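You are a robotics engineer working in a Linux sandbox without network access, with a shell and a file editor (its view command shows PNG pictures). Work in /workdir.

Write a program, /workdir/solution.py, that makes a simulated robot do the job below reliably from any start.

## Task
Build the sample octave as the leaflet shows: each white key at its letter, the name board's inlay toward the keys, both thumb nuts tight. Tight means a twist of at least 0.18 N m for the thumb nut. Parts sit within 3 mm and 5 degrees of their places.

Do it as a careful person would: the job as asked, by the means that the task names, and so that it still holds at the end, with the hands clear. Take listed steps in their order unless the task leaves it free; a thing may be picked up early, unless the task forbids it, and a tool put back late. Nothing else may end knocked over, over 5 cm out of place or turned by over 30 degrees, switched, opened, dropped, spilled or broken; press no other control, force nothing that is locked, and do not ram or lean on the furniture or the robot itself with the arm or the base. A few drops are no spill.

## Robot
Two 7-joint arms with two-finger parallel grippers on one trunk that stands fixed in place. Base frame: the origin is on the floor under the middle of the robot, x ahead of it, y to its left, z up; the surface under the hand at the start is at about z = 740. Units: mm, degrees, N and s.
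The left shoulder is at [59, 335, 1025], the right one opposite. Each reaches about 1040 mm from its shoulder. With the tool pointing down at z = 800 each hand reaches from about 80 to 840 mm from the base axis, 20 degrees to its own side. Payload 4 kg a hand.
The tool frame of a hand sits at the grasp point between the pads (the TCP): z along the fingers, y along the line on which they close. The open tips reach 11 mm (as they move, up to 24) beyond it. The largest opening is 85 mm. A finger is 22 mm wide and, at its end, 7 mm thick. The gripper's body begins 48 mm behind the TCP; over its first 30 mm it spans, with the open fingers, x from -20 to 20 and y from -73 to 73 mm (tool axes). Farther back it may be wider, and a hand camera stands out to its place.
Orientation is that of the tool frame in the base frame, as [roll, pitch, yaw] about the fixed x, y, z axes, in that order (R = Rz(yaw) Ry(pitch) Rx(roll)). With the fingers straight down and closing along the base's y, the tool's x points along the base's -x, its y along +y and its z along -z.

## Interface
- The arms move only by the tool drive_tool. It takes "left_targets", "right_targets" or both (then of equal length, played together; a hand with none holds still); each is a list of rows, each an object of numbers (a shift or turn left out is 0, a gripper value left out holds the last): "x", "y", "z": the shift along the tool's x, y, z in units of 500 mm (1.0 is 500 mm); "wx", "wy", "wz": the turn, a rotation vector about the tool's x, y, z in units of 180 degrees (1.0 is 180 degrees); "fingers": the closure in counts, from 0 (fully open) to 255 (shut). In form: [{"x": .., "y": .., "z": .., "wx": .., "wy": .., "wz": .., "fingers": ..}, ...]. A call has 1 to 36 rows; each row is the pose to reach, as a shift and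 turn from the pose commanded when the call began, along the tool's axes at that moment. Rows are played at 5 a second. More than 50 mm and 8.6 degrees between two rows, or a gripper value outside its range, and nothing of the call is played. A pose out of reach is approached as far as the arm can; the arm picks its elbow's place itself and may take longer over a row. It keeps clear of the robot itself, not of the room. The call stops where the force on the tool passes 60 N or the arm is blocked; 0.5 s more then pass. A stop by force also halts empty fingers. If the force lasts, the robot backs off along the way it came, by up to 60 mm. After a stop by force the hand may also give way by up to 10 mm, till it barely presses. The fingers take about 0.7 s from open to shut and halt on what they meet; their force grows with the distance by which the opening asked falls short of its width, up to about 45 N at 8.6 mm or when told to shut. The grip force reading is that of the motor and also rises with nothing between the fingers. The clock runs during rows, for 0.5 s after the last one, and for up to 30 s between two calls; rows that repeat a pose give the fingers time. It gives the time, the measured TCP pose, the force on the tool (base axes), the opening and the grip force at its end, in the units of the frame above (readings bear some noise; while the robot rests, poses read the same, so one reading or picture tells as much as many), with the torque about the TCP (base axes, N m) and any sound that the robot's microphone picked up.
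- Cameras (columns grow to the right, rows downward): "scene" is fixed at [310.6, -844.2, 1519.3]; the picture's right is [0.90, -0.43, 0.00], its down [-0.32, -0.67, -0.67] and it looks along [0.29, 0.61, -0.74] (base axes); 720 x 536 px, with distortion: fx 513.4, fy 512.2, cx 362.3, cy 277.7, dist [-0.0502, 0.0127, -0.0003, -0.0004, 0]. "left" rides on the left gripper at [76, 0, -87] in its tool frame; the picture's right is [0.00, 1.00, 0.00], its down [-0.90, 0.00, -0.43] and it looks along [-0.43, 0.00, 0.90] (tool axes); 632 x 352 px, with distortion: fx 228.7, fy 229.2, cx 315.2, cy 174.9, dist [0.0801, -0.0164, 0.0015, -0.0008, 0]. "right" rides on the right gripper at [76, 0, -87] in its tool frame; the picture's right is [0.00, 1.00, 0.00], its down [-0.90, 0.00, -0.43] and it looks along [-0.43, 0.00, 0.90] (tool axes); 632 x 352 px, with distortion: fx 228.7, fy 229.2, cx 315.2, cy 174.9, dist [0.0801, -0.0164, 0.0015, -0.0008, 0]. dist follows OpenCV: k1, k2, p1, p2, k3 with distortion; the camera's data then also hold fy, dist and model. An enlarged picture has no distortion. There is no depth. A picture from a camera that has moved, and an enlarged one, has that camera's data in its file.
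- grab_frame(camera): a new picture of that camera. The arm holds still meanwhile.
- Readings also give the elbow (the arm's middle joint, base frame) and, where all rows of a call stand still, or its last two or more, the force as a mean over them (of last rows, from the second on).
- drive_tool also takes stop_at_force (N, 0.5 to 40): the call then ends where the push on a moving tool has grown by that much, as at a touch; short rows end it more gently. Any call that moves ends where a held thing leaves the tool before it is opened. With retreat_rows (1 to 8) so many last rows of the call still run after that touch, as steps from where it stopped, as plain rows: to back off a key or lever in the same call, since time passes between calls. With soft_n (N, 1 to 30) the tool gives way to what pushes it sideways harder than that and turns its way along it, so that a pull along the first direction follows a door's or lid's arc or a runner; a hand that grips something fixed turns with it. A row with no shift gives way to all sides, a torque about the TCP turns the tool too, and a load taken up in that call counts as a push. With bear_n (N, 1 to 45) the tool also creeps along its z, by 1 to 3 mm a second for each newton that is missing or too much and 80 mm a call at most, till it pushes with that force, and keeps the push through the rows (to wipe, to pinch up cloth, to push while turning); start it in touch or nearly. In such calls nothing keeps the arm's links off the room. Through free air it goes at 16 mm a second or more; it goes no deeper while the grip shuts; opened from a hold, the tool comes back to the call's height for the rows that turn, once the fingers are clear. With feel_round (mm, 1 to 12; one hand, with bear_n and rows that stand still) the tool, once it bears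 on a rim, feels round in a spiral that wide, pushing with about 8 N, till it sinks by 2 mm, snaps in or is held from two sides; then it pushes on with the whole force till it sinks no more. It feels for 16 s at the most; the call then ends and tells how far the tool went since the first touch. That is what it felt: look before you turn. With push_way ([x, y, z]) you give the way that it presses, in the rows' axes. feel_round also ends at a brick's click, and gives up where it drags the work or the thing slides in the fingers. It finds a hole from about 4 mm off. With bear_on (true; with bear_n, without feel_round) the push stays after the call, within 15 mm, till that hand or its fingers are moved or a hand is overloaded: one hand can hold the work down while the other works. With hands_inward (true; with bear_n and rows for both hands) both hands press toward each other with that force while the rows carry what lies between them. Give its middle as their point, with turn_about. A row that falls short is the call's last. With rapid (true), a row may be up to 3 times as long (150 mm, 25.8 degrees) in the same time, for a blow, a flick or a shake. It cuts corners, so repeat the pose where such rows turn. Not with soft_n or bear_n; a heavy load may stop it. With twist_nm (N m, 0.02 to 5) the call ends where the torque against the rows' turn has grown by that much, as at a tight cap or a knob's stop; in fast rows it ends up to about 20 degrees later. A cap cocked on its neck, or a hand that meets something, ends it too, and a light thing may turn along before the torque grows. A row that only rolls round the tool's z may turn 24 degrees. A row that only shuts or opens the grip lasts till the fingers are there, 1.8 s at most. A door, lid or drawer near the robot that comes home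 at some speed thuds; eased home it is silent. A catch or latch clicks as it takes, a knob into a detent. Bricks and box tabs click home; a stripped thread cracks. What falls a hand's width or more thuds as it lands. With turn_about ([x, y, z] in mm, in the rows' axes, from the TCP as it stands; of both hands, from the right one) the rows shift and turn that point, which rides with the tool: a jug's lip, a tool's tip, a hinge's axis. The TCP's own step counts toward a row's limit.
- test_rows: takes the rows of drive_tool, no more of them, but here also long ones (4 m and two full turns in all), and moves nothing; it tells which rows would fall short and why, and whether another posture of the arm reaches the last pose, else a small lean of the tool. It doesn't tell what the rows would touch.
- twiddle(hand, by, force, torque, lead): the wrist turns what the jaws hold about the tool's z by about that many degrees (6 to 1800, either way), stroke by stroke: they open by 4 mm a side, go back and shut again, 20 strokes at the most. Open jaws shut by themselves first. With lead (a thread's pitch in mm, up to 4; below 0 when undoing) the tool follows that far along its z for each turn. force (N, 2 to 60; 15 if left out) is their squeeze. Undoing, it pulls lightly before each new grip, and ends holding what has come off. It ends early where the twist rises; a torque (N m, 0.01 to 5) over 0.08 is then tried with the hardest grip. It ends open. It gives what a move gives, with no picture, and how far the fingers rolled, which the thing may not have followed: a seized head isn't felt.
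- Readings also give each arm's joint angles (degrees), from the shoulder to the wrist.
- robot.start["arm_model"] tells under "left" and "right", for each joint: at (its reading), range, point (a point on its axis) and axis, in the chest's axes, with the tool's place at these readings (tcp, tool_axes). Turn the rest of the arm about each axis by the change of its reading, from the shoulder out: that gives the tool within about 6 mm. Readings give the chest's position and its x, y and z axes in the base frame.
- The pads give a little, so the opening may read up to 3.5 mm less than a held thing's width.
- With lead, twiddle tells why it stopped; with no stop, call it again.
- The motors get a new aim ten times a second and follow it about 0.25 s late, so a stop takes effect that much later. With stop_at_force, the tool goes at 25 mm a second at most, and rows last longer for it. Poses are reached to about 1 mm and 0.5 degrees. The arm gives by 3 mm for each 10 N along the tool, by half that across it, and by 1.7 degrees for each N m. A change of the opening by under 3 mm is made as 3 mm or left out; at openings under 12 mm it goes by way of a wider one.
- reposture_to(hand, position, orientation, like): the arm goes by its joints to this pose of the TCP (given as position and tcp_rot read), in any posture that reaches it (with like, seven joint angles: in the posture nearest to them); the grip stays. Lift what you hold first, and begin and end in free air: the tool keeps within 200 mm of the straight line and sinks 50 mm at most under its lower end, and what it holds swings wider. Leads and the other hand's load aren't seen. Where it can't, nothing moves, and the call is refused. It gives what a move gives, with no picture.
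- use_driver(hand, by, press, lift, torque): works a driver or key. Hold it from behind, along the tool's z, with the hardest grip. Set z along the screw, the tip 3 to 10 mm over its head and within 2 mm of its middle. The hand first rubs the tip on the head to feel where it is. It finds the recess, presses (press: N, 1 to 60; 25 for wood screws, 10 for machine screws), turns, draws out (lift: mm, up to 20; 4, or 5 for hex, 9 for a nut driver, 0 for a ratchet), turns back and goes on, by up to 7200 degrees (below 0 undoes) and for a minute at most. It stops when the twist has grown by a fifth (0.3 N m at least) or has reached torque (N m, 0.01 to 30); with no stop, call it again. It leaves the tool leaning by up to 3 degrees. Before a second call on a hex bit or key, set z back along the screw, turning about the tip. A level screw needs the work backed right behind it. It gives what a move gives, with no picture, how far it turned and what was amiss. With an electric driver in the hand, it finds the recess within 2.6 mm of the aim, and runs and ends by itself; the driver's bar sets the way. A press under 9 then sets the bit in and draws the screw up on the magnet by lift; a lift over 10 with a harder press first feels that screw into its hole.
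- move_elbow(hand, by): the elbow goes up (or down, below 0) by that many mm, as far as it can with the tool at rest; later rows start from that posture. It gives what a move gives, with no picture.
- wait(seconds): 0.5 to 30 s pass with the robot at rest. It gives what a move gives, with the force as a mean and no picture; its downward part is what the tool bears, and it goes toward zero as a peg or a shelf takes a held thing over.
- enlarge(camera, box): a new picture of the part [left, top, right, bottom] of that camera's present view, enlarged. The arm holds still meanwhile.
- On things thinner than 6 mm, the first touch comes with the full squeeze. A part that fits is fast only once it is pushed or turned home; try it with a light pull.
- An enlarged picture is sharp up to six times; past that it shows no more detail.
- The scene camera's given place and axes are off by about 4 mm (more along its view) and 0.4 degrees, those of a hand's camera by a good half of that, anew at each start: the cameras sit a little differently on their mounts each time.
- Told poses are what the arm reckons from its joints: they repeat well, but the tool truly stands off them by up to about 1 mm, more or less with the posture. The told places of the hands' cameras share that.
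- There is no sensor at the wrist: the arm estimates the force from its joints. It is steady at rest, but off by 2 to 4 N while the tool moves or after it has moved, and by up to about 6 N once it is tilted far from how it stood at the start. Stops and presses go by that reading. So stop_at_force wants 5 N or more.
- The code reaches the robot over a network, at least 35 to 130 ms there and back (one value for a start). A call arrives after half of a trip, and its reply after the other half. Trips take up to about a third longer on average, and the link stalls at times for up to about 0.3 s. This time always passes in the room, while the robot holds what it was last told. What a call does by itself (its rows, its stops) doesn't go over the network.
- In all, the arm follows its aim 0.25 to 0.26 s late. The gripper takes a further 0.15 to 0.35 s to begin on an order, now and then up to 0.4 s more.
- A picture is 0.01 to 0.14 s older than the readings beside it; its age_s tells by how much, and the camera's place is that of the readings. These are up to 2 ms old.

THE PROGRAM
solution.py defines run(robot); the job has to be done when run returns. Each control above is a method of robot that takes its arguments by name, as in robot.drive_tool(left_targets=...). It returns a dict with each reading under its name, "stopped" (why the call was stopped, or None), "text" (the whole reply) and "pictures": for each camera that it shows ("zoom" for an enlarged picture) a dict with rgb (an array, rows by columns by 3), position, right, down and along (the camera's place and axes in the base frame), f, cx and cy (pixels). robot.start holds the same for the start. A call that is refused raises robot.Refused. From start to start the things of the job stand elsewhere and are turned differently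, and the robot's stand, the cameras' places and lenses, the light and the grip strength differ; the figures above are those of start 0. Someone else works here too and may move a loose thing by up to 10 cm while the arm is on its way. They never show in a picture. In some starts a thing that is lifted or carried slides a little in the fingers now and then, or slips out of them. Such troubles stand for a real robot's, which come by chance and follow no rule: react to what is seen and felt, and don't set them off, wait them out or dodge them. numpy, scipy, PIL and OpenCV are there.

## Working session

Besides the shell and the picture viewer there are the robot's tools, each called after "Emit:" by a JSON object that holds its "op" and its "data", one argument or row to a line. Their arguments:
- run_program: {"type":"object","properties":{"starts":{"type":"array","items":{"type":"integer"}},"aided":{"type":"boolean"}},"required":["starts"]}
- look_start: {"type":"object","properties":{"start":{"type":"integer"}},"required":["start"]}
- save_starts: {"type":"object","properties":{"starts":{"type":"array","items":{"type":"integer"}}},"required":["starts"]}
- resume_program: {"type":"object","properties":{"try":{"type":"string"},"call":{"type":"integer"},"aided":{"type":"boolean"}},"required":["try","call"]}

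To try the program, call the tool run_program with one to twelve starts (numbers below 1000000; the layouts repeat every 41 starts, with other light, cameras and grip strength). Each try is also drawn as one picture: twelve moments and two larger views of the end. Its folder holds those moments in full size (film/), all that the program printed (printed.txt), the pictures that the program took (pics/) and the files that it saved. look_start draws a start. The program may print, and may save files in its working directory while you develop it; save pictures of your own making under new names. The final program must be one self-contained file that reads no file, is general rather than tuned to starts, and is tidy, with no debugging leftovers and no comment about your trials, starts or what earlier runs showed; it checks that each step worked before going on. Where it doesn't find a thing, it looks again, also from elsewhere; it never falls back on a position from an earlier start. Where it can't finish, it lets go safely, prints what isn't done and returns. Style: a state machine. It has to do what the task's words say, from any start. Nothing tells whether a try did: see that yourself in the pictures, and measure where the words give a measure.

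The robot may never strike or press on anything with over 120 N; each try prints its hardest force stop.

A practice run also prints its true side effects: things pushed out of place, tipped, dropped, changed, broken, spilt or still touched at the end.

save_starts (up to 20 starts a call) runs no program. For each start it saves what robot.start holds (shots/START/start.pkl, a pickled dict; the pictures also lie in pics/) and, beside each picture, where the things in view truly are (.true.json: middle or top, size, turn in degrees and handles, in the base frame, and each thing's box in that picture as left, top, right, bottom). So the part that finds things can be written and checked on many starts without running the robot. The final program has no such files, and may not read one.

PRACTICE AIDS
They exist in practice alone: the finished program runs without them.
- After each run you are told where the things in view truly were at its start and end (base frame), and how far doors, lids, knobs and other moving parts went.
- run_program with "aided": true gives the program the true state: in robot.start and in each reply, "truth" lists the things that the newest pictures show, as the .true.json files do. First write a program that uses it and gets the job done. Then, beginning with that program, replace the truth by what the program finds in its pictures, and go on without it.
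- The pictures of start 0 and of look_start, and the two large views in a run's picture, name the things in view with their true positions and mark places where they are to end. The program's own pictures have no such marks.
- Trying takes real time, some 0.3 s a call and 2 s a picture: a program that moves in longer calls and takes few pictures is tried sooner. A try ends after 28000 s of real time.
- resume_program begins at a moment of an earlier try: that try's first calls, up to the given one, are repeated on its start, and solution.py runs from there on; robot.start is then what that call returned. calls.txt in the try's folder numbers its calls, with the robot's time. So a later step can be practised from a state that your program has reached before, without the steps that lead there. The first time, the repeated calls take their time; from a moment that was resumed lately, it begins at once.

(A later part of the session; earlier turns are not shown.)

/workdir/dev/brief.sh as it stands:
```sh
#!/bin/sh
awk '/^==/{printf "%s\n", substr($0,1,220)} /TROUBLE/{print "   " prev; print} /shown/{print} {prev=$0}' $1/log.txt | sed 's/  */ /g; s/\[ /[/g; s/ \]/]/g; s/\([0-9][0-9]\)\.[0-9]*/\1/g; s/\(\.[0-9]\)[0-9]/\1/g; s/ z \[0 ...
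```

```bash
cd /workdir; for r in runs/022*; do echo $r; grep -B2 TROUBLE $r/log.txt | grep -v "^--\|   call" | cut -c1-150; done; dev/brief.sh runs/022_start43 150 | grep -v shown | tail -32; tail -5 runs/022_start43/log.txt | cut -c1-600
```

```text
runs/022_start42
runs/022_start43
   SLIP sharp 1 at [-153.79 -341.39   78.84]
  TROUBLE stopped in row 19 (left hand): the held thing left the tool; the commanded pose is now the measured one
   SLIP sharp 2 at [ 0.49 -0.38 20.24]
  TROUBLE stopped in row 4 (right hand): the held thing left the tool; the commanded pose is now the measured one
runs/022_start47
grip call 151 t=272 pic 60
   feel from [-1.32 -1.83 60.79] [ 0.2  -0.2  -1.54] to [0.18 0.57 0.69] [-0.2   0.   -0.14] F [ 2.1 -0.4  1.9] w 26.6
  TROUBLE the fingers did not close on the key F
runs/022_start48
   hold [ 0.71  0.24 -0.29 -0.2   0.    0.48] w 17.9 J [-26.4, 53.6, 7.6, 76.3, -11.1, 42.9, 19.1]
carry call 265 t=514 pic 90
  TROUBLE there is no free way
recover call 265 t=514 pic 90
carry call 265 t=514 pic 90
  TROUBLE there is no free way
== frame right at [467 -131 4.3] grip [188 0. 40] cost 0.0 to [307 -131 4.3] table 0
== key C left at [559 151 -0.1] grip [-42 0. 28] cost 0.0 to [486 -43 3.9] seat 0
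== key D right at [643 -291 0.4] grip [-42 0. 28] cost 0.0 to [488 -71 4.0] seat 0
== treble key block right at [544 -572 -8.4] grip [22 0. 65] cost 0.0 to [380 -560 81] table 0
== key E right at [674 -508 -1.5] grip [-42 0. 28] cost 0.0 to [490 -99 3.8] seat 0
== sharp 1 left at [658 283 3.2] grip [-85 0. 50] z [0.2 0. -0.9] cost 10 to [505 -55 3.9] seat 3
 call 127 drive_tool stopped in row 19 (left hand): the held thing left the tool; the commanded pose is now the
 TROUBLE stopped in row 19 (left hand): the held thing left the tool; the commanded pose is now the measured one
== sharp 1 right at [661 -330 -0.1] grip [-62 0. 50] cost 0.0 to [504 -56 4.0] seat 3
== sharp 2 right at [670 -467 -0.1] grip [-62 0. 50] cost 0.0 to [506 -83 3.8] seat 3
 call 298 drive_tool stopped in row 4 (right hand): the held thing left the tool; the commanded pose is now the
 TROUBLE stopped in row 4 (right hand): the held thing left the tool; the commanded pose is now the measured one
== sharp 2 right at [668 -468 -0.1] grip [-62 0. 50] cost 0.0 to [507 -84 3.9] seat 3
== key F right at [630 -418 -2.3] grip [-42 0. 41] cost 3.1 to [491 -113 3.9] seat 9.2
  frame:[ 312 -131    4] key G:[641  26   1] key A:[664  69   0] key B:[ 631 -373   -2] sharp 3:[689  55   1] sharp 4:[699  40   1] sharp 5:- stop rail:[ 564 -635 -180] left thumb nut:[ 759 -551   -6] right thumb nut:[ 691 -571   -6] bass key block:[566 350  -3] treble key block:[ 380 -558   81] key slip:[815 395 177] name board:[765 340 180]
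choose call 621 t=954 pic 355
choose: there is no way to take the key G
finish call 621 t=954 pic 355
Not done: key G, key A, key B, sharp 3, sharp 4, sharp 5, stop rail, left thumb nut, right thumb nut, bass key block, treble key block, key slip, name board
```

View /workdir/runs/022_start43/film.png

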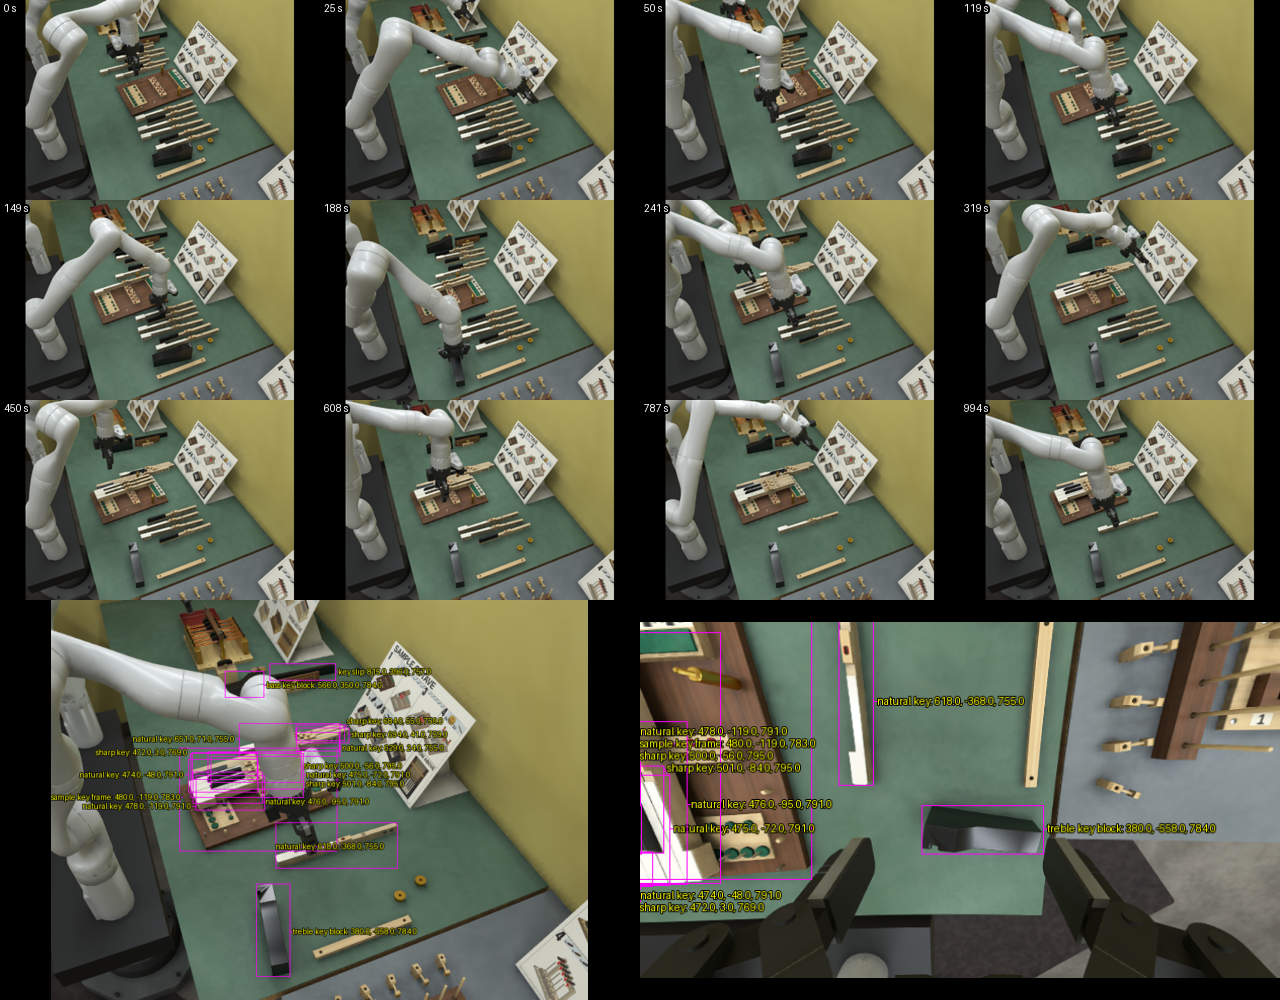

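```bash
cd /workdir && wc -l src/* && cat src/a_head.py src/b_geometry.py src/c_parts.py
```

```text
   19 src/a_head.py
  150 src/b_geometry.py
  193 src/c_parts.py
  270 src/d_vision.py
  253 src/e_chart.py
   99 src/f_bench.py
  174 src/g_arms.py
  202 src/h_plan.py
  338 src/i_job.py
 1698 total
"""Builds the sample octave: keys, stop rail, thumb nuts, key blocks, key slip and name board.

Every part is modelled by a few convex solids. The same models serve to find the parts in the
pictures of the hand cameras, to fit their poses by their edges and to keep the hands clear of
them. A state machine takes the parts in the leaflet's order. Units are mm, degrees and N.
"""
import itertools
from collections import namedtuple
from enum import Enum, auto
from functools import lru_cache

import cv2
import numpy as np
from scipy.optimize import linear_sum_assignment
from scipy.spatial.transform import Rotation

TABLE = 740.0
HANDS = ("left", "right")
SIDE = {"left": 1, "right": -1}


# ---------------------------------------------------------------------------------- geometry

def pose(position=(0, 0, 0), turn=(0, 0, 0)):
    """The 4 x 4 pose with this position and this rotation vector."""
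    matrix = np.eye(4)
    matrix[:3, :3] = Rotation.from_rotvec(turn, degrees=True).as_matrix()
    matrix[:3, 3] = position
    return matrix


def upright(x, y, z, yaw=0.0):
    return pose((x, y, z), (0, 0, yaw))


def inverse(matrix):
    return np.linalg.inv(matrix)


def moved(matrix, points):
    return np.asarray(points) @ matrix[:3, :3].T + matrix[:3, 3]


def raised(matrix, height):
    return pose((0, 0, height)) @ matrix


def turn_of(matrix):
    return Rotation.from_matrix(matrix[:3, :3]).as_rotvec(degrees=True)


def yaw_of(matrix):
    return np.degrees(np.arctan2(matrix[1, 0], matrix[0, 0]))


def wrapped(angle):
    return (angle + 180) % 360 - 180


def unit(vectors):
    return vectors / (np.linalg.norm(vectors, axis=-1, keepdims=True) + 1e-12)


Solid = namedtuple("Solid", "lower upper paint")


def box(x0, x1, y0, y1, z0, z1, paint, z_far=None, taper=(0, 0)):
    """A box whose top may rise to z_far at x1, and be drawn in at the front and the sides."""
    z_far = z1 if z_far is None else z_far
    front, side = taper
    lower = [(x0, y0, z0), (x1, y0, z0), (x1, y1, z0), (x0, y1, z0)]
    upper = [(x0 + front, y0 + side, z1), (x1, y0 + side, z_far),
             (x1, y1 - side, z_far), (x0 + front, y1 - side, z1)]
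    return Solid(np.array(lower, float), np.array(upper, float), paint)


def cylinder(x, y, radius, z0, z1, paint, sides=12):
    angles = np.arange(sides) * 2 * np.pi / sides
    ring = np.stack([x + radius * np.cos(angles), y + radius * np.sin(angles), 0 * angles], 1)
    return Solid(ring + (0, 0, z0), ring + (0, 0, z1), paint)


class Shape:
    """A union of convex solids, with stations along its edges for matching in pictures."""

    FACES = 14

    def __init__(self, solids):
        self.solids = solids
        self.paints = np.array([PAINTS.index(solid.paint) for solid in solids])
        corners = [np.vstack([solid.lower, solid.upper]) for solid in solids]
        self.low = np.array([points.min(0) for points in corners])
        self.high = np.array([points.max(0) for points in corners])
        self.middle = (self.low.min(0) + self.high.max(0)) / 2
        self.size = self.high.max(0) - self.low.min(0)
        self.normals = np.zeros((len(solids), self.FACES, 3))
        self.offsets = np.ones((len(solids), self.FACES))
        stations = []
        for index, (lower, upper, paint) in enumerate(solids):
            after = np.roll(np.arange(len(lower)), -1)
            sides = unit(np.cross(lower[after] - lower, upper - lower))
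            top = unit(np.cross(upper[1] - upper[0], upper[2] - upper[1]))
            bottom = -unit(np.cross(lower[1] - lower[0], lower[2] - lower[1]))
            normals = np.vstack([sides, top, bottom])
            self.normals[index, :len(normals)] = normals
            self.offsets[index, :len(normals)] = (normals * np.vstack([lower, upper[0], lower[0]])).sum(1)
            if paint == "unknown":
                continue
            for this, other in enumerate(after):
                for start, end, face in ((lower[this], lower[other], bottom),
                                         (upper[this], upper[other], top),
                                         (lower[other], upper[other], sides[other])):
                    length = np.linalg.norm(end - start)
                    count = int(0.6 * length ** 0.7 + 0.4)
                    for share in (np.arange(count) + 0.7) / (count + 0.4):
                        stations.append([start + share * (end - start), (end - start) / length,
                                         sides[this], face])
        self.stations = np.array(stations).reshape(-1, 4, 3)

    def cast(self, origin, rays):
        """The distance to the first hit of each ray, and the paint and the normal there."""
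        distance = np.full(len(rays), np.inf)
        paint, normal = np.zeros(len(rays), int), np.zeros((len(rays), 3))
        middle = (self.low + self.high) / 2 - origin
        miss = (middle ** 2).sum(1) - (rays @ middle.T) ** 2
        ray, solid = np.nonzero(miss < ((self.high - self.low) ** 2).sum(1) / 4)
        slope = np.einsum("nfk,nk->nf", self.normals[solid], rays[ray]) + 1e-12
        crossing = (self.offsets - self.normals @ origin)[solid] / slope
        entries = np.where(slope < 0, crossing, -np.inf)
        face, entry = entries.argmax(1), entries.max(1)
        hit = np.flatnonzero((entry > 0) & (entry < np.where(slope > 0, crossing, np.inf).min(1)))
        hit = hit[np.argsort(-entry[hit])]
        distance[ray[hit]] = entry[hit]
        paint[ray[hit]] = self.paints[solid[hit]]
        normal[ray[hit]] = self.normals[solid[hit], face[hit]]
        return distance, paint, normal


class Body:
    """A shape at a pose."""

    def __init__(self, shape, where):
        self.shape, self.pose = shape, where

    def boxes(self):
        """A row for each solid: its middle, its half sizes and its three axes."""
        low, high = self.shape.low, self.shape.high
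        rows = np.empty((len(low), 5, 3))
        rows[:, 0] = moved(self.pose, (low + high) / 2)
        rows[:, 1] = (high - low) / 2
        rows[:, 2:] = self.pose[:3, :3].T
        return rows


def clearance(these, those, enough=12.0):
    """The least gap between two sets of boxes, by their separating axes."""
    spread = [np.einsum("na,nak->nk", rows[:, 1], abs(rows[:, 2:])) for rows in (these, those)]
    apart = abs(these[:, None, 0] - those[None, :, 0]) - spread[0][:, None] - spread[1][None]
    first, second = np.nonzero(apart.max(2) < enough)
    if not len(first):
        return enough
    a, b = these[first], those[second]
    crossed = np.cross(a[:, 2:, None], b[:, None, 2:]).reshape(-1, 9, 3)
    crossed[np.linalg.norm(crossed, axis=2) < 1e-3] = (0, 0, 1)
    axes = np.concatenate([a[:, 2:], b[:, 2:], unit(crossed)], 1)
    gaps = abs(np.einsum("nak,nk->na", axes, a[:, 0] - b[:, 0]))
    for rows in (a, b):
        gaps -= np.einsum("nab,nb->na", abs(axes @ rows[:, 2:].transpose(0, 2, 1)), rows[:, 1])
    return min(gaps.max(1).min(), enough)


# ------------------------------------------------------------------------------------- parts
# The frame's x runs from the key fronts to the back, its y to the left, its z up from the table.
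# A loose part's x runs along it, the jaws close along its y, and its z starts at its underside.

COLOURS = {
    "unknown": (0, 0, 0), "table": (85, 112, 92), "white": (239, 238, 226),
    "wood": (212, 193, 150), "black": (46, 46, 42), "red": (140, 40, 40),
    "brass": (205, 160, 50), "brown": (118, 83, 63), "felt": (40, 100, 72), "hole": (60, 42, 30),
    "rubber": (46, 46, 42),
}
PAINTS = list(COLOURS)
LETTERS = "CDEFGAB"
NATURAL_SLOTS = dict(zip(LETTERS, (0, 2, 4, 5, 7, 9, 11)))
SHARP_SLOTS = (1, 3, 6, 8, 10)
HEAD_PITCH = 23.5
DECK, KEY_SEAT, POST_TOP, STUD_TOP = 14.0, 34.0, 64.0, 87.0
RAIL_HEIGHT, NUT_HEIGHT, STAND_FLOOR = 15.3, 15.3, 7.0
SLIP_X, BLOCK_X, NATURAL_PIN, SHARP_PIN, POST_X, FLANK_Y = -7.6, 88.5, 180.0, 198.0, 271.8, 102.8


def slot_y(slot):
    """Five key tails share the width of C to E, seven that of F to B."""
    if slot < 5:
        return 3.5 * HEAD_PITCH - (slot + 0.5) * 3 * HEAD_PITCH / 5
    return 0.5 * HEAD_PITCH - (slot - 4.5) * 4 * HEAD_PITCH / 7


def head_y(letter):
    return (3 - LETTERS.index(letter)) * HEAD_PITCH


def head_offset(letter):
    return head_y(letter) - slot_y(NATURAL_SLOTS[letter])


def frame_shape():
    solids = [box(-19.6, 356.6, -124.3, 124.3, 2, DECK, "brown"),
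              box(8.3, 87.8, -82.7, 82.7, DECK, 19.7, "wood"),
              box(169.9, 207.8, -82.7, 82.7, DECK, 31.5, "wood"),
              box(301.3, 354.7, -87.8, 87.8, DECK, 30.7, "wood"),
              box(305.7, 329.5, -83.3, 83.3, 30.7, KEY_SEAT, "felt"),
              box(330.5, 354.7, -87.8, 87.8, 30.7, 30.9, "white")]
    pins = [(NATURAL_PIN, slot_y(slot), 24.2, head_y(letter), 9.5) for letter, slot in NATURAL_SLOTS.items()]
    pins += [(SHARP_PIN, slot_y(slot), 72.2, slot_y(slot), 6.4) for slot in SHARP_SLOTS]
    for x, y, front_x, front_y, radius in pins:
        solids += [cylinder(x, y, 5.4, 31.5, KEY_SEAT, "red"),
                   cylinder(x, y, 2, KEY_SEAT, 71.5, "unknown", 6),
                   cylinder(front_x, front_y, radius, 19.7, 23.8, "felt"),
                   cylinder(front_x, front_y, 2, 23.8, 44, "unknown", 6)]
    for side in (1, -1):
        solids += [cylinder(POST_X, side * FLANK_Y, 7.8, DECK, POST_TOP, "brass"),
                   cylinder(POST_X, side * FLANK_Y, 3, POST_TOP, STUD_TOP, "unknown", 6),
                   cylinder(42, side * FLANK_Y, 3.4, DECK, 28.7, "wood"),
                   cylinder(122, side * FLANK_Y, 3.4, DECK, 28.7, "wood"),
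                   cylinder(SLIP_X, side * 89.7, 2, DECK, 28.7, "unknown", 6)]
    return Shape(solids)


def key_stick(front, back):
    """The wooden part of a key, whose origin lies under the mortise for the balance pin."""
    return [box(front, back, -6.1, 6.1, 0, 24.2, "wood"),
            box(-14, 22, -6.1, 6.1, 24.2, 30.3, "wood"),
            box(-4.7, 4.7, -3.2, 3.2, 30.3, 30.4, "red")]


def natural_shape(head=0.0):
    """A white key whose head lies `head` to the left of its tail."""
    return Shape(key_stick(-129, 151.7) + [
        box(-176, -129, head - 11.2, head + 11.2, 0, 24.2, "wood"),
        box(-177.7, -129, head - 11.2, head + 11.2, 24.2, 25.7, "white"),
        box(-129, -28.1, -6.1, 6.1, 24.2, 25.7, "white")])


def sharp_shape():
    return Shape(key_stick(-47, 133.8) + [
        box(-144.1, -47, -6.1, 6.1, 0, 11.6, "wood"),
        box(-144.1, -47, -6.1, 6.1, 11.6, 24.2, "black"),
        box(-144.1, -48, -5.5, 5.5, 24.2, 37, "black", taper=(7.2, 0.9))])


def block_shape(inward):
    """A key block whose groove opens to the side `inward` of its y."""
    wall = sorted((-inward * 18.2, inward * 11.3))
    cheek = sorted((inward * 18.2, inward * 11.3))
    return Shape([box(-88.4, 15.5, -18.2, 18.2, 0, 50.3, "black", 67.1),
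                  box(15.5, 44, -18.2, 18.2, 0, 67.1, "black", 87.6),
                  box(44, 88.4, *wall, 0, 87.6, "black"),
                  box(44, 65, *cheek, 0, 87.6, "black"),
                  box(65, 75, *cheek, 0, 47, "black"),
                  box(75, 88.4, *cheek, 0, 87.6, "black")])


def rail_shape():
    return Shape([box(-117.7, 117.7, -9, 9, 0, RAIL_HEIGHT, "wood")]
                 + [cylinder(x, 0, 3.4, RAIL_HEIGHT, RAIL_HEIGHT + 0.1, "hole") for x in (-FLANK_Y, FLANK_Y)])


def nut_shape():
    return Shape([cylinder(0, 0, 13.6, 0, NUT_HEIGHT, "brass"),
                  cylinder(0, 0, 3.1, NUT_HEIGHT, NUT_HEIGHT + 0.1, "hole")])


def slip_shape():
    return Shape([box(-121.2, 121.2, -6.2, 6.2, 0, 34, "black")])


def board_shape():
    """The name board, with the middle of its inlay on the side of its y."""
    return Shape([box(-90.5, 90.5, -3.8, 3.8, 0, 45, "brown"), box(-6, 6, 3.8, 3.9, 21, 29, "brass")])


def stand_shape():
    return Shape([box(-40, 40, 5, 18, 0, 19.2, "wood"), box(-40, 40, -18, -5, 0, 19.2, "wood")])


def joined(shape, other, where):
    """One shape made of two, the second standing at `where` in the axes of the first."""
    return Shape(shape.solids + [Solid(moved(where, lower), moved(where, upper), paint)
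                                 for lower, upper, paint in other.solids])


def fingertip(opening):
    """How far the fingertips reach beyond the TCP at this opening."""
    return float(np.interp(opening, (0, 25, 45, 65, 85), (24.5, 23.5, 21.2, 17.2, 11)))


@lru_cache(maxsize=None)
def hand_shape(opening):
    """The gripper, its camera and the wrist in the tool frame, at an opening in whole mm."""
    tip, half = fingertip(opening), opening / 2
    solids = [box(-38, 38, -38, 38, -310, -78, "unknown"),
              box(-21, 21, -45, 45, -80, -48, "unknown"),
              box(-52, -30, -25, 25, -117, -77, "unknown"),
              box(30, 97, -21, 21, -125, -72, "unknown"),
              box(-46, 85, -46, 46, -175, -125, "unknown")]
    pad = ((11, 36), (-11, 36), (-11, 3.6), (-8.5, 0), (8.5, 0), (11, 3.6))
    links = ((8, 38, 10, 6.5, 13), (35, 50, 14, 0, 32), (50, 63, 20, 0, 41))
    for side in (1, -1):
        faces = sorted((side * half, side * (half + 6.5)))
        solids.append(Solid(*(np.array([(x, y, tip - back) for x, back in pad]) for y in faces), "rubber"))
        for near, far, width, inner, outer in links:
            span = sorted((side * (half + inner), side * min(half + outer, 74)))
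            solids.append(box(-width, width, *span, tip - far, tip - near, "unknown"))
        span = sorted((side * 30, side * min(55 + half / 2, 74)))
        solids.append(box(-20, 20, *span, -95, tip - 63, "unknown"))
    return Shape(solids)


# spots: where to grip, as x along the part and the height of its top there, the best first.
# depths: how far the fingers reach down its sides. give: how far keys may yield to a finger.
Kind = namedtuple("Kind", "name width spots depths give")
NATURAL = Kind("white key", 12.2, ((-42, 25.7), (-65, 25.7), (-90, 25.7)), (21, 13, 8.5), 0)
SHARP = Kind("sharp", 11, ((-62, 37), (-85, 37)), (11,), 0)
RAIL = Kind("stop rail", 18, ((25, 15.3), (-25, 15.3), (50, 15.3), (-50, 15.3)), (12.5,), 0)
NUT = Kind("thumb nut", 27, ((0, 15.3),), (12,), 0)
BLOCK = Kind("key block", 36.6, ((22, 71), (2, 65), (-18, 62)), (28, 18), 0)
SLIP = Kind("key slip", 12.6, ((30, 34), (-30, 34), (55, 34), (-55, 34)), (8,), 10)
BOARD = Kind("name board", 7.6, ((15, 45), (-15, 45), (40, 45), (-40, 45)), (23,), 0)
FRAME = Kind("frame", 38, ((0, 31.5), (40, 31.5), (-40, 31.5)), (13,), 0)


class Part(Body):
    """A part of the kit, with the poses in the frame's axes that are right for it."""

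    def __init__(self, name, kind, shape, seats):
        super().__init__(shape, None)
        self.name, self.kind, self.seats = name, kind, seats
        self.tries = 0


def kit():
    """The parts in the order of the leaflet."""

    def naturals(letters):
        return [Part(f"key {letter}", NATURAL, natural_shape(head_offset(letter)),
                     [upright(NATURAL_PIN, slot_y(NATURAL_SLOTS[letter]), KEY_SEAT)]) for letter in letters]

    def sharps(slots):
        return [Part(f"sharp {SHARP_SLOTS.index(slot) + 1}", SHARP, sharp,
                     [upright(SHARP_PIN, slot_y(slot), KEY_SEAT)]) for slot in slots]

    sharp, nut = sharp_shape(), nut_shape()
    return [*naturals("CDE"), *sharps(SHARP_SLOTS[:2]), *naturals("FGAB"), *sharps(SHARP_SLOTS[2:]),
            Part("stop rail", RAIL, rail_shape(), [upright(POST_X, 0, POST_TOP, yaw) for yaw in (90, -90)]),
            *(Part(f"{hand} thumb nut", NUT, nut,
                   [upright(POST_X, SIDE[hand] * FLANK_Y, POST_TOP + RAIL_HEIGHT, yaw) for yaw in range(0, 360, 45)])
              for hand in HANDS),
            *(Part(f"{name} key block", BLOCK, block_shape(-side), [upright(BLOCK_X, side * FLANK_Y, DECK)])
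              for name, side in (("bass", 1), ("treble", -1))),
            Part("key slip", SLIP, slip_shape(), [upright(SLIP_X, 0, DECK, yaw) for yaw in (90, -90)]),
            Part("name board", BOARD, board_shape(), [upright(BLOCK_X + 70, 0, DECK + 47, 90)])]
```

```bash
cd /workdir && cat src/g_arms.py src/h_plan.py
```

```text
# -------------------------------------------------------------------------------------- arms

UPPER_ARM, FOREARM, WRIST = 421.0, 314.0, 310.0
LONGEST_SPAN = 724.0
CAMERA_PLACE = np.array([76.0, 0.0, -87.0])
CAMERA_AIM = unit(np.array([-0.32, 0.0, 0.95]))
WHOLE_VIEW, FAR_VIEW = (0, 0, 632, 352), (136, 20, 496, 220)
SHUT = 255


class Trouble(Exception):
    """Something didn't go as planned; the robot has to get clear and look afresh."""


def attitude(yaw, tilt=0.0, roll=0.0):
    """Fingers down and the camera towards `yaw`; with a tilt the fingers point that way, too."""
    return pose(turn=(0, 0, yaw)) @ pose(turn=(roll, 0, 0)) @ pose(turn=(0, -tilt, 0)) @ np.diag([1.0, -1, -1, 1])


def shoulder_to_wrist(hand, tool):
    return tool[:3, 3] - WRIST * tool[:3, 2] - (59, 335 * SIDE[hand], 1025)


def heading(hand, tool):
    """The yaw of the tool, counted within the range of the wrist, and its angle to the arm."""
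    arm = shoulder_to_wrist(hand, tool)
    bearing = np.degrees(np.arctan2(arm[1], arm[0]))
    twist = wrapped(np.degrees(np.arctan2(tool[0, 1], -tool[1, 1])) - bearing)
    return bearing + twist, twist


def reaches(hand, tool):
    """Whether the arm gets there with its elbow up and its wrist neither straight nor wound up."""
    arm = shoulder_to_wrist(hand, tool)
    span = np.linalg.norm(arm)
    if not 300 < span < LONGEST_SPAN - 6 or arm[0] < 60 or abs(heading(hand, tool)[1]) > 152:
        return False
    forearm = np.arcsin(arm[2] / span) - np.arccos((span ** 2 + FOREARM ** 2 - UPPER_ARM ** 2) / (2 * span * FOREARM))
    fingers = np.arctan2(tool[2, 2], tool[:2, 2] @ unit(arm[:2]))
    return 4 < np.degrees(forearm - fingers) < 108


def lifted(hand, tool, height):
    """The pose that much higher, drawn in towards the shoulder if the arm is too short for it."""
    tool = raised(tool, height)
    arm = shoulder_to_wrist(hand, tool)
    excess = np.linalg.norm(arm[:2]) - np.sqrt(max(LONGEST_SPAN ** 2 - arm[2] ** 2, 0))
    return pose(-max(excess, 0) * unit(arm * (1, 1, 0))) @ tool if height > 0 else tool


def between(hand, start, end, shares):
    """Poses on the straight way, turning about the vertical the way round that the wrist can."""
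    yaws = [heading(hand, tool)[0] for tool in (start, end)]
    leans = [pose(turn=(0, 0, -yaw)) @ tool for yaw, tool in zip(yaws, (start, end))]
    change = turn_of(inverse(leans[0]) @ leans[1])
    poses = []
    for share in shares:
        tool = pose(turn=(0, 0, yaws[0] + share * (yaws[1] - yaws[0]))) @ leans[0] @ pose(turn=share * change)
        tool[:3, 3] = start[:3, 3] + share * (end[:3, 3] - start[:3, 3])
        poses.append(tool)
    return poses


def way(hand, start, end, pace):
    """A pose for each row of a move that begins and ends gently; pace 1 is the arm's fastest."""
    samples = [start, *between(hand, start, end, (0.25, 0.5, 0.75, 1))]
    turn = sum(np.linalg.norm(turn_of(inverse(a) @ b)) for a, b in zip(samples, samples[1:]))
    rows = max(np.linalg.norm(end[:3, 3] - start[:3, 3]) / 47, turn / 8) / pace
    if rows <= 1:
        return [end]
    speeds = np.r_[0.5, np.ones(int(np.ceil(rows)) - 1), 0.5]
    return between(hand, start, end, np.cumsum(speeds) / speeds.sum())


def rows_for(start, poses):
    steps = (inverse(start) @ tool for tool in poses)
    return [dict(zip(("x", "y", "z", "wx", "wy", "wz"), map(float, np.r_[step[:3, 3] / 500, turn_of(step) / 180])))
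            for step in steps]


def viewpoint(hand, target, distance, yaw=0.0, roll=0.0):
    """A pose within reach from which the hand's camera looks down at the target, or None."""
    for tilt in (18, 8, 28, -2, 38, -12, 48):
        tool = attitude(yaw, tilt, roll)
        tool[:3, 3] = target - tool[:3, :3] @ (CAMERA_PLACE + distance * CAMERA_AIM)
        if reaches(hand, tool):
            return tool
    return None


def rest_pose(hand):
    return pose((470, 520 * SIDE[hand], 1030)) @ attitude(0, 10)


class Arms:
    """The robot's controls, in poses."""

    def __init__(self, robot):
        self.robot, self.reading = robot, robot.start
        self.cameras = {hand: Camera() for hand in HANDS}

    def call(self, control, **arguments):
        try:
            self.reading = {**self.reading, **getattr(self.robot, control)(**arguments)}
        except self.robot.Refused as refusal:
            raise Trouble(f"{control} was refused: {refusal}") from None
        return self.reading

    def tool(self, hand):
        turn = Rotation.from_euler("xyz", self.reading[f"{hand}_tcp_rot"], degrees=True)
        return pose(self.reading[f"{hand}_position"], turn.as_rotvec(degrees=True))

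    def opening(self, hand):
        return float(self.reading[f"{hand}_width"])

    def unfold(self, hand):
        """Brings the arm to rest in its working posture, elbow up and camera on the far side."""
        self.call("reposture_to", hand=hand, position=rest_pose(hand)[:3, 3].tolist(), orientation=[180, -10, 0],
                  like=[-27 * SIDE[hand], 10, 0, 105, 0, 55, 0])

    def wound_up(self, hand):
        """Whether the arm has drifted from its working posture."""
        angles = self.reading[f"{hand}_joint angles"]
        return angles[1] < 0 or abs(angles[2]) > 45

    def drive(self, ways, opening=None, **options):
        """Plays the poses given for each hand; returns why that was stopped, if it was."""
        length = max(map(len, ways.values())) + 1
        ways = {hand: poses + poses[-1:] * (length - len(poses)) for hand, poses in ways.items()}
        for chunk in np.array_split(np.arange(length), 1 + length // 23):
            targets = {f"{hand}_targets": rows_for(self.tool(hand), [poses[k] for k in chunk])
                       for hand, poses in ways.items()}
            if opening is not None:
                for rows in targets.values():
                    rows[0]["fingers"] = closure(opening)
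            if self.call("drive_tool", **targets, **options)["stopped"]:
                return self.reading["stopped"]
        return None

    def travel(self, routes, pace=1.0, opening=None):
        """Takes each hand through its waypoints in free air."""
        ways = {}
        for hand, route in routes.items():
            stops = [self.tool(hand), *route]
            ways[hand] = [tool for a, b in zip(stops, stops[1:]) for tool in way(hand, a, b, pace)]
        stopped = self.drive(ways, opening)
        if stopped:
            raise Trouble(stopped)
        for hand, route in routes.items():
            miss = inverse(self.tool(hand)) @ route[-1]
            if np.linalg.norm(miss[:3, 3]) > 12 or np.linalg.norm(turn_of(miss)) > 4:
                raise Trouble(f"the {hand} arm fell short")

    def move(self, hand, *route, pace=1.0, opening=None):
        self.travel({hand: route}, pace, opening)

    def feel(self, hand, target, force):
        """Moves slowly until the target or a touch; returns how far above the target it ends."""
        self.drive({hand: way(hand, self.tool(hand), target, 0.12)}, stop_at_force=force)
        return self.tool(hand)[2, 3] - target[2, 3]

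    def set_fingers(self, hand, opening):
        self.call("drive_tool", **{f"{hand}_targets": [{"fingers": closure(opening)}]})

    def look(self, hand, window=WHOLE_VIEW):
        picture = self.call("enlarge", camera=hand, box=list(window))["pictures"]["zoom"]
        return View(picture, self.cameras[hand], Body(hand_shape(round(self.opening(hand))), self.tool(hand)))


def closure(opening):
    """The finger counts for an opening in mm."""
    return int(round(np.interp(opening, (0, 11.2, 21.2, 31.5, 45.2, 65.2, 85), (SHUT, 220, 190, 160, 120, 60, 0))))


# ---------------------------------------------------------------------------------- planning

HOVER = 62.0
TILTS = (0, 8, -8, 16, -16, 24, -24, 32, -32, 40, -40, 48, 56)

# tool: the pose of the TCP in the part's axes. seat: the target in the frame's axes, or None
# for a place on the table. release: how far above the target the fingers have to let go.
# drawn: whether the part slides there on the table.
Grip = namedtuple("Grip", "hand tool opening cost")
Transfer = namedtuple("Transfer", "part grip target seat release drawn", defaults=(None, 0, False))


def hand_boxes(tool, opening):
    return Body(hand_shape(round(opening)), tool).boxes()


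def grips(part, spots=None):
    """Every grip that the part offers, the surest first."""
    kind, spots, found = part.kind, spots or part.kind.spots, []
    axes = upright(NATURAL_PIN + 8.85, 0, 0, 90) if kind is FRAME else np.eye(4)
    yaws = range(0, 360, 45) if kind is NUT else (0, 180)
    for (rank, (x, top)), depth, yaw, tilt in itertools.product(enumerate(spots), kind.depths, yaws, TILTS):
        corner = 10 * np.clip(tilt / 24, -1, 1)
        tool = axes @ pose((x, 0, top - depth)) @ attitude(yaw, tilt) @ pose((corner, 0, -fingertip(kind.width)))
        end_hidden = kind in (RAIL, BLOCK, SLIP, BOARD) and (x > 0) != (yaw == 0)
        cost = 3 * rank + abs(tilt) / 3 + (tilt < 0) + (kind.depths[0] - depth) / 4 + 9 * end_hidden
        found += [Grip(hand, tool, kind.width + spare, cost + extra)
                  for hand in HANDS for spare, extra in ((14, 0), (8, 2), (5, 7))]
    return sorted(found, key=lambda grip: grip.cost)


def in_reach(grip, where):
    return all(reaches(grip.hand, raised(where @ grip.tool, height)) for height in (0, HOVER + 15))


def can_grip(part, grip, where, obstacles):
    """Whether the hand can come down on the part at that pose with its fingers open."""
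    return in_reach(grip, where) and all(
        clearance(hand_boxes(raised(where @ grip.tool, height), grip.opening), obstacles) > 1.5
        for height in (0, 25, 50))


def release_height(part, grip, target, obstacles):
    """How far above its seat the part must be let go for the fingers to stay clear, or None."""
    if not in_reach(grip, target) or part.kind is NUT and abs(grip.tool[2, 2]) < 0.999:
        return None
    for height in (0, 3, 6, 9.2, 10.5):
        boxes = hand_boxes(raised(target @ grip.tool, height + part.kind.give), part.kind.width + 2)
        if clearance(boxes, obstacles) > 0.5:
            return height
    return None


class Planner:
    """Finds the next transfer that brings a part nearer to its seat."""

    def __init__(self, bench):
        self.bench = bench

    def picks(self, part, *without):
        obstacles = self.bench.boxes(part, *without)
        return [grip for grip in grips(part) if can_grip(part, grip, part.pose, obstacles)]

    def fittings(self, part, choice):
        """The transfers onto the frame that these grips allow, the best first."""
        obstacles, rated = self.bench.boxes(part), []
        for grip, seat in itertools.product(choice, part.seats):
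            target = self.bench.frame.pose @ seat
            release = release_height(part, grip, target, obstacles)
            if release is not None:
                turn = heading(grip.hand, target @ grip.tool)[0] - heading(grip.hand, part.pose @ grip.tool)[0]
                strain = sum(np.linalg.norm(shoulder_to_wrist(grip.hand, where @ grip.tool)) / 150
                             + abs(heading(grip.hand, where @ grip.tool)[1]) / 40 for where in (part.pose, target))
                rated.append((grip.cost + release / 2 + abs(turn) / 60 + strain,
                              Transfer(part, grip, target, seat, release)))
        return [transfer for _, transfer in sorted(rated, key=lambda item: item[0])]

    def free_places(self, part, yaws):
        """Places on the table with room for the part, the nearest first."""
        obstacles, here = self.bench.boxes(part), part.pose[:3, 3]
        berth = 20 + part.shape.high[:, 2].max() / 3
        places = [upright(x, y, TABLE, yaw) for x in range(260, 760, 40) for y in range(-720, 721, 40) for yaw in yaws]
        for place in sorted(places, key=lambda place: np.linalg.norm(place[:3, 3] - here)):
            body = Body(part.shape, place)
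            if self.bench.has_room(body) and clearance(body.boxes(), obstacles, 60) > berth:
                yield place

    def set_down(self, part, choice, yaws, suits):
        """A transfer with one of these grips to the nearest free place that suits, or None."""
        obstacles = self.bench.boxes(part)
        for place in self.free_places(part, yaws):
            grip = next((grip for grip in choice if can_grip(part, grip, place, obstacles)), None)
            if grip is not None and suits(place):
                return Transfer(part, grip, place)
        return None

    def put_back(self, part, grip):
        """A transfer to the table for a part that is in the hand."""
        transfer = self.set_down(part, [grip], yaw_of(part.pose) + np.array([0, 90, -90]), lambda place: True)
        if transfer is None:
            raise Trouble(f"there is no room for the {part.name}")
        return transfer

    def next_transfer(self, part):
        choice = self.picks(part)
        if not choice:
            return self.make_way(part) or self.swing_round(part)
        direct = self.fittings(part, choice)
        if direct and direct[0].grip.cost < 14:
            return direct[0]
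        return self.by_way_of_table(part, choice) or (direct[0] if direct else None)

    def by_way_of_table(self, part, choice):
        """Sets the part down where it can be gripped anew in a way that suits its seat."""
        obstacles = self.bench.boxes(part)
        second = [transfer.grip for transfer in self.fittings(part, [grip for grip in grips(part) if grip.cost < 8])]
        own, final = yaw_of(part.pose), yaw_of(self.bench.frame.pose @ part.seats[0])
        return self.set_down(part, choice[:90], (own, final, final + 90, final - 90), lambda place: any(
            can_grip(part, grip, place, obstacles) for grip in second[:60]))

    def make_way(self, part):
        """Moves aside the loose part that keeps the hand from this one."""
        others = [other for other in self.bench.loose() if other is not part]
        for other in sorted(others, key=lambda other: clearance(other.boxes(), part.boxes(), 150))[:4]:
            wanted = self.picks(part, other)
            if wanted:
                hand = hand_boxes(part.pose @ wanted[0].tool, wanted[0].opening)
                transfer = self.aside(other, hand)
                if transfer:
                    return transfer
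        return None

    def swing_round(self, part):
        """Grips the end of a part that lies crosswise too far out askew, and draws it round."""
        others, everything = self.bench.boxes(part, self.bench.stand), self.bench.boxes()
        ends = [(x, 200 - part.shape.cast(np.array([x, 0, 200]), np.array([[0.0, 0, -1]]))[0][0])
                for x in (part.shape.low[:, 0].min() + 25, part.shape.high[:, 0].max() - 25)]
        plain = grips(part)
        for skew, grip in itertools.product((15, -15, 25, -25, 35, -35, 45, -45), plain + grips(part, ends)):
            swing = pose(grip.tool[:3, 3]) @ upright(0, 0, 0, skew) @ pose(-grip.tool[:3, 3])
            askew = grip._replace(tool=swing @ grip.tool, opening=85)
            if not can_grip(part, askew, part.pose, everything):
                continue
            outward = unit(shoulder_to_wrist(grip.hand, part.pose @ askew.tool) * (1, 1, 0))
            for distance in (0, 50, 100, 150):
                target = pose(-distance * outward) @ part.pose @ swing
                if any(clearance(Body(part.shape, stage).boxes(), others) < 3 for stage in (target, target @ swing)):
                    break
                if any(in_reach(second, target) for second in plain if second.cost < 16):
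                    return Transfer(part, askew, target, drawn=True)
        return None

    def aside(self, part, needed):
        """A transfer that takes the part well clear of the boxes that are needed."""
        own = yaw_of(part.pose)
        return self.set_down(part, self.picks(part)[:90], (own, own + 90, own - 90),
                             lambda place: clearance(Body(part.shape, place).boxes(), needed, 30) > 25)

    def frame_transfer(self):
        """Draws the frame near enough for upright hands to reach all over it; None if it is."""
        frame = self.bench.frame
        nuts = [part.pose[1, 3] - frame.pose[1, 3] for part in self.bench.loose() if part.kind is NUT]
        turner = "left" if sum(nuts) > 0 else "right"
        needs = [(turner, (POST_X, side * FLANK_Y, 125)) for side in (1, -1) if nuts]
        needs += [(hand, (NATURAL_PIN - 20, -75 * SIDE[hand], 125)) for hand in HANDS]
        for distance in range(0, 300, 10):
            if all(np.linalg.norm(shoulder_to_wrist(
                    hand, pose(moved(frame.pose, point) - (distance, 0, 0)) @ attitude(0))) < 692
                    for hand, point in needs):
                break
        if distance < 30:
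            return None
        obstacles, options = self.bench.boxes(frame, *self.bench.leaflets), []
        for aside in sorted(range(-40, 41, 8), key=abs):
            sweep_boxes = np.vstack([Body(frame.shape, pose((-distance * k / 8, aside * k / 8, 0)) @ frame.pose).boxes()[:1]
                                     for k in range(1, 9)])
            options.append((clearance(sweep_boxes, obstacles), pose((-distance, aside, 0)) @ frame.pose, sweep_boxes))
        gap, target, sweep_boxes = max(options, key=lambda option: option[0])
        if gap < 2:
            return self.aside(min(self.bench.loose(), key=lambda part: clearance(part.boxes(), sweep_boxes)), sweep_boxes)
        choice = [grip for grip in self.picks(frame) if in_reach(grip, target)]
        if not choice:
            return None
        return Transfer(frame, min(choice, key=lambda grip: grip.cost + abs(heading(
            grip.hand, target @ grip.tool)[1]) / 40), target, drawn=True)

    def route(self, hand, start, end, opening, part=None, hold=None):
        """Waypoints up, across and down, no higher than the hand and what it holds need."""
        obstacles = self.bench.boxes(part)
        shares = np.linspace(0, 1, 4 + int(np.linalg.norm(end[:3, 3] - start[:3, 3]) / 25
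                                           + abs(heading(hand, end)[0] - heading(hand, start)[0]) / 6))
        for level in np.arange(min(start[2, 3], end[2, 3]), TABLE + 330, 12):
            above = [lifted(hand, tool, max(level - tool[2, 3], 0)) for tool in (start, end)]
            tools = between(hand, *above, shares)
            boxes = [hand_boxes(tool, opening) for tool in tools]
            if part is not None:
                boxes += [Body(part.shape, tool @ inverse(hold)).boxes() for tool in tools]
            if clearance(np.vstack(boxes), obstacles) > 5.5:
                return [*above, end]
        raise Trouble("there is no free way")
```

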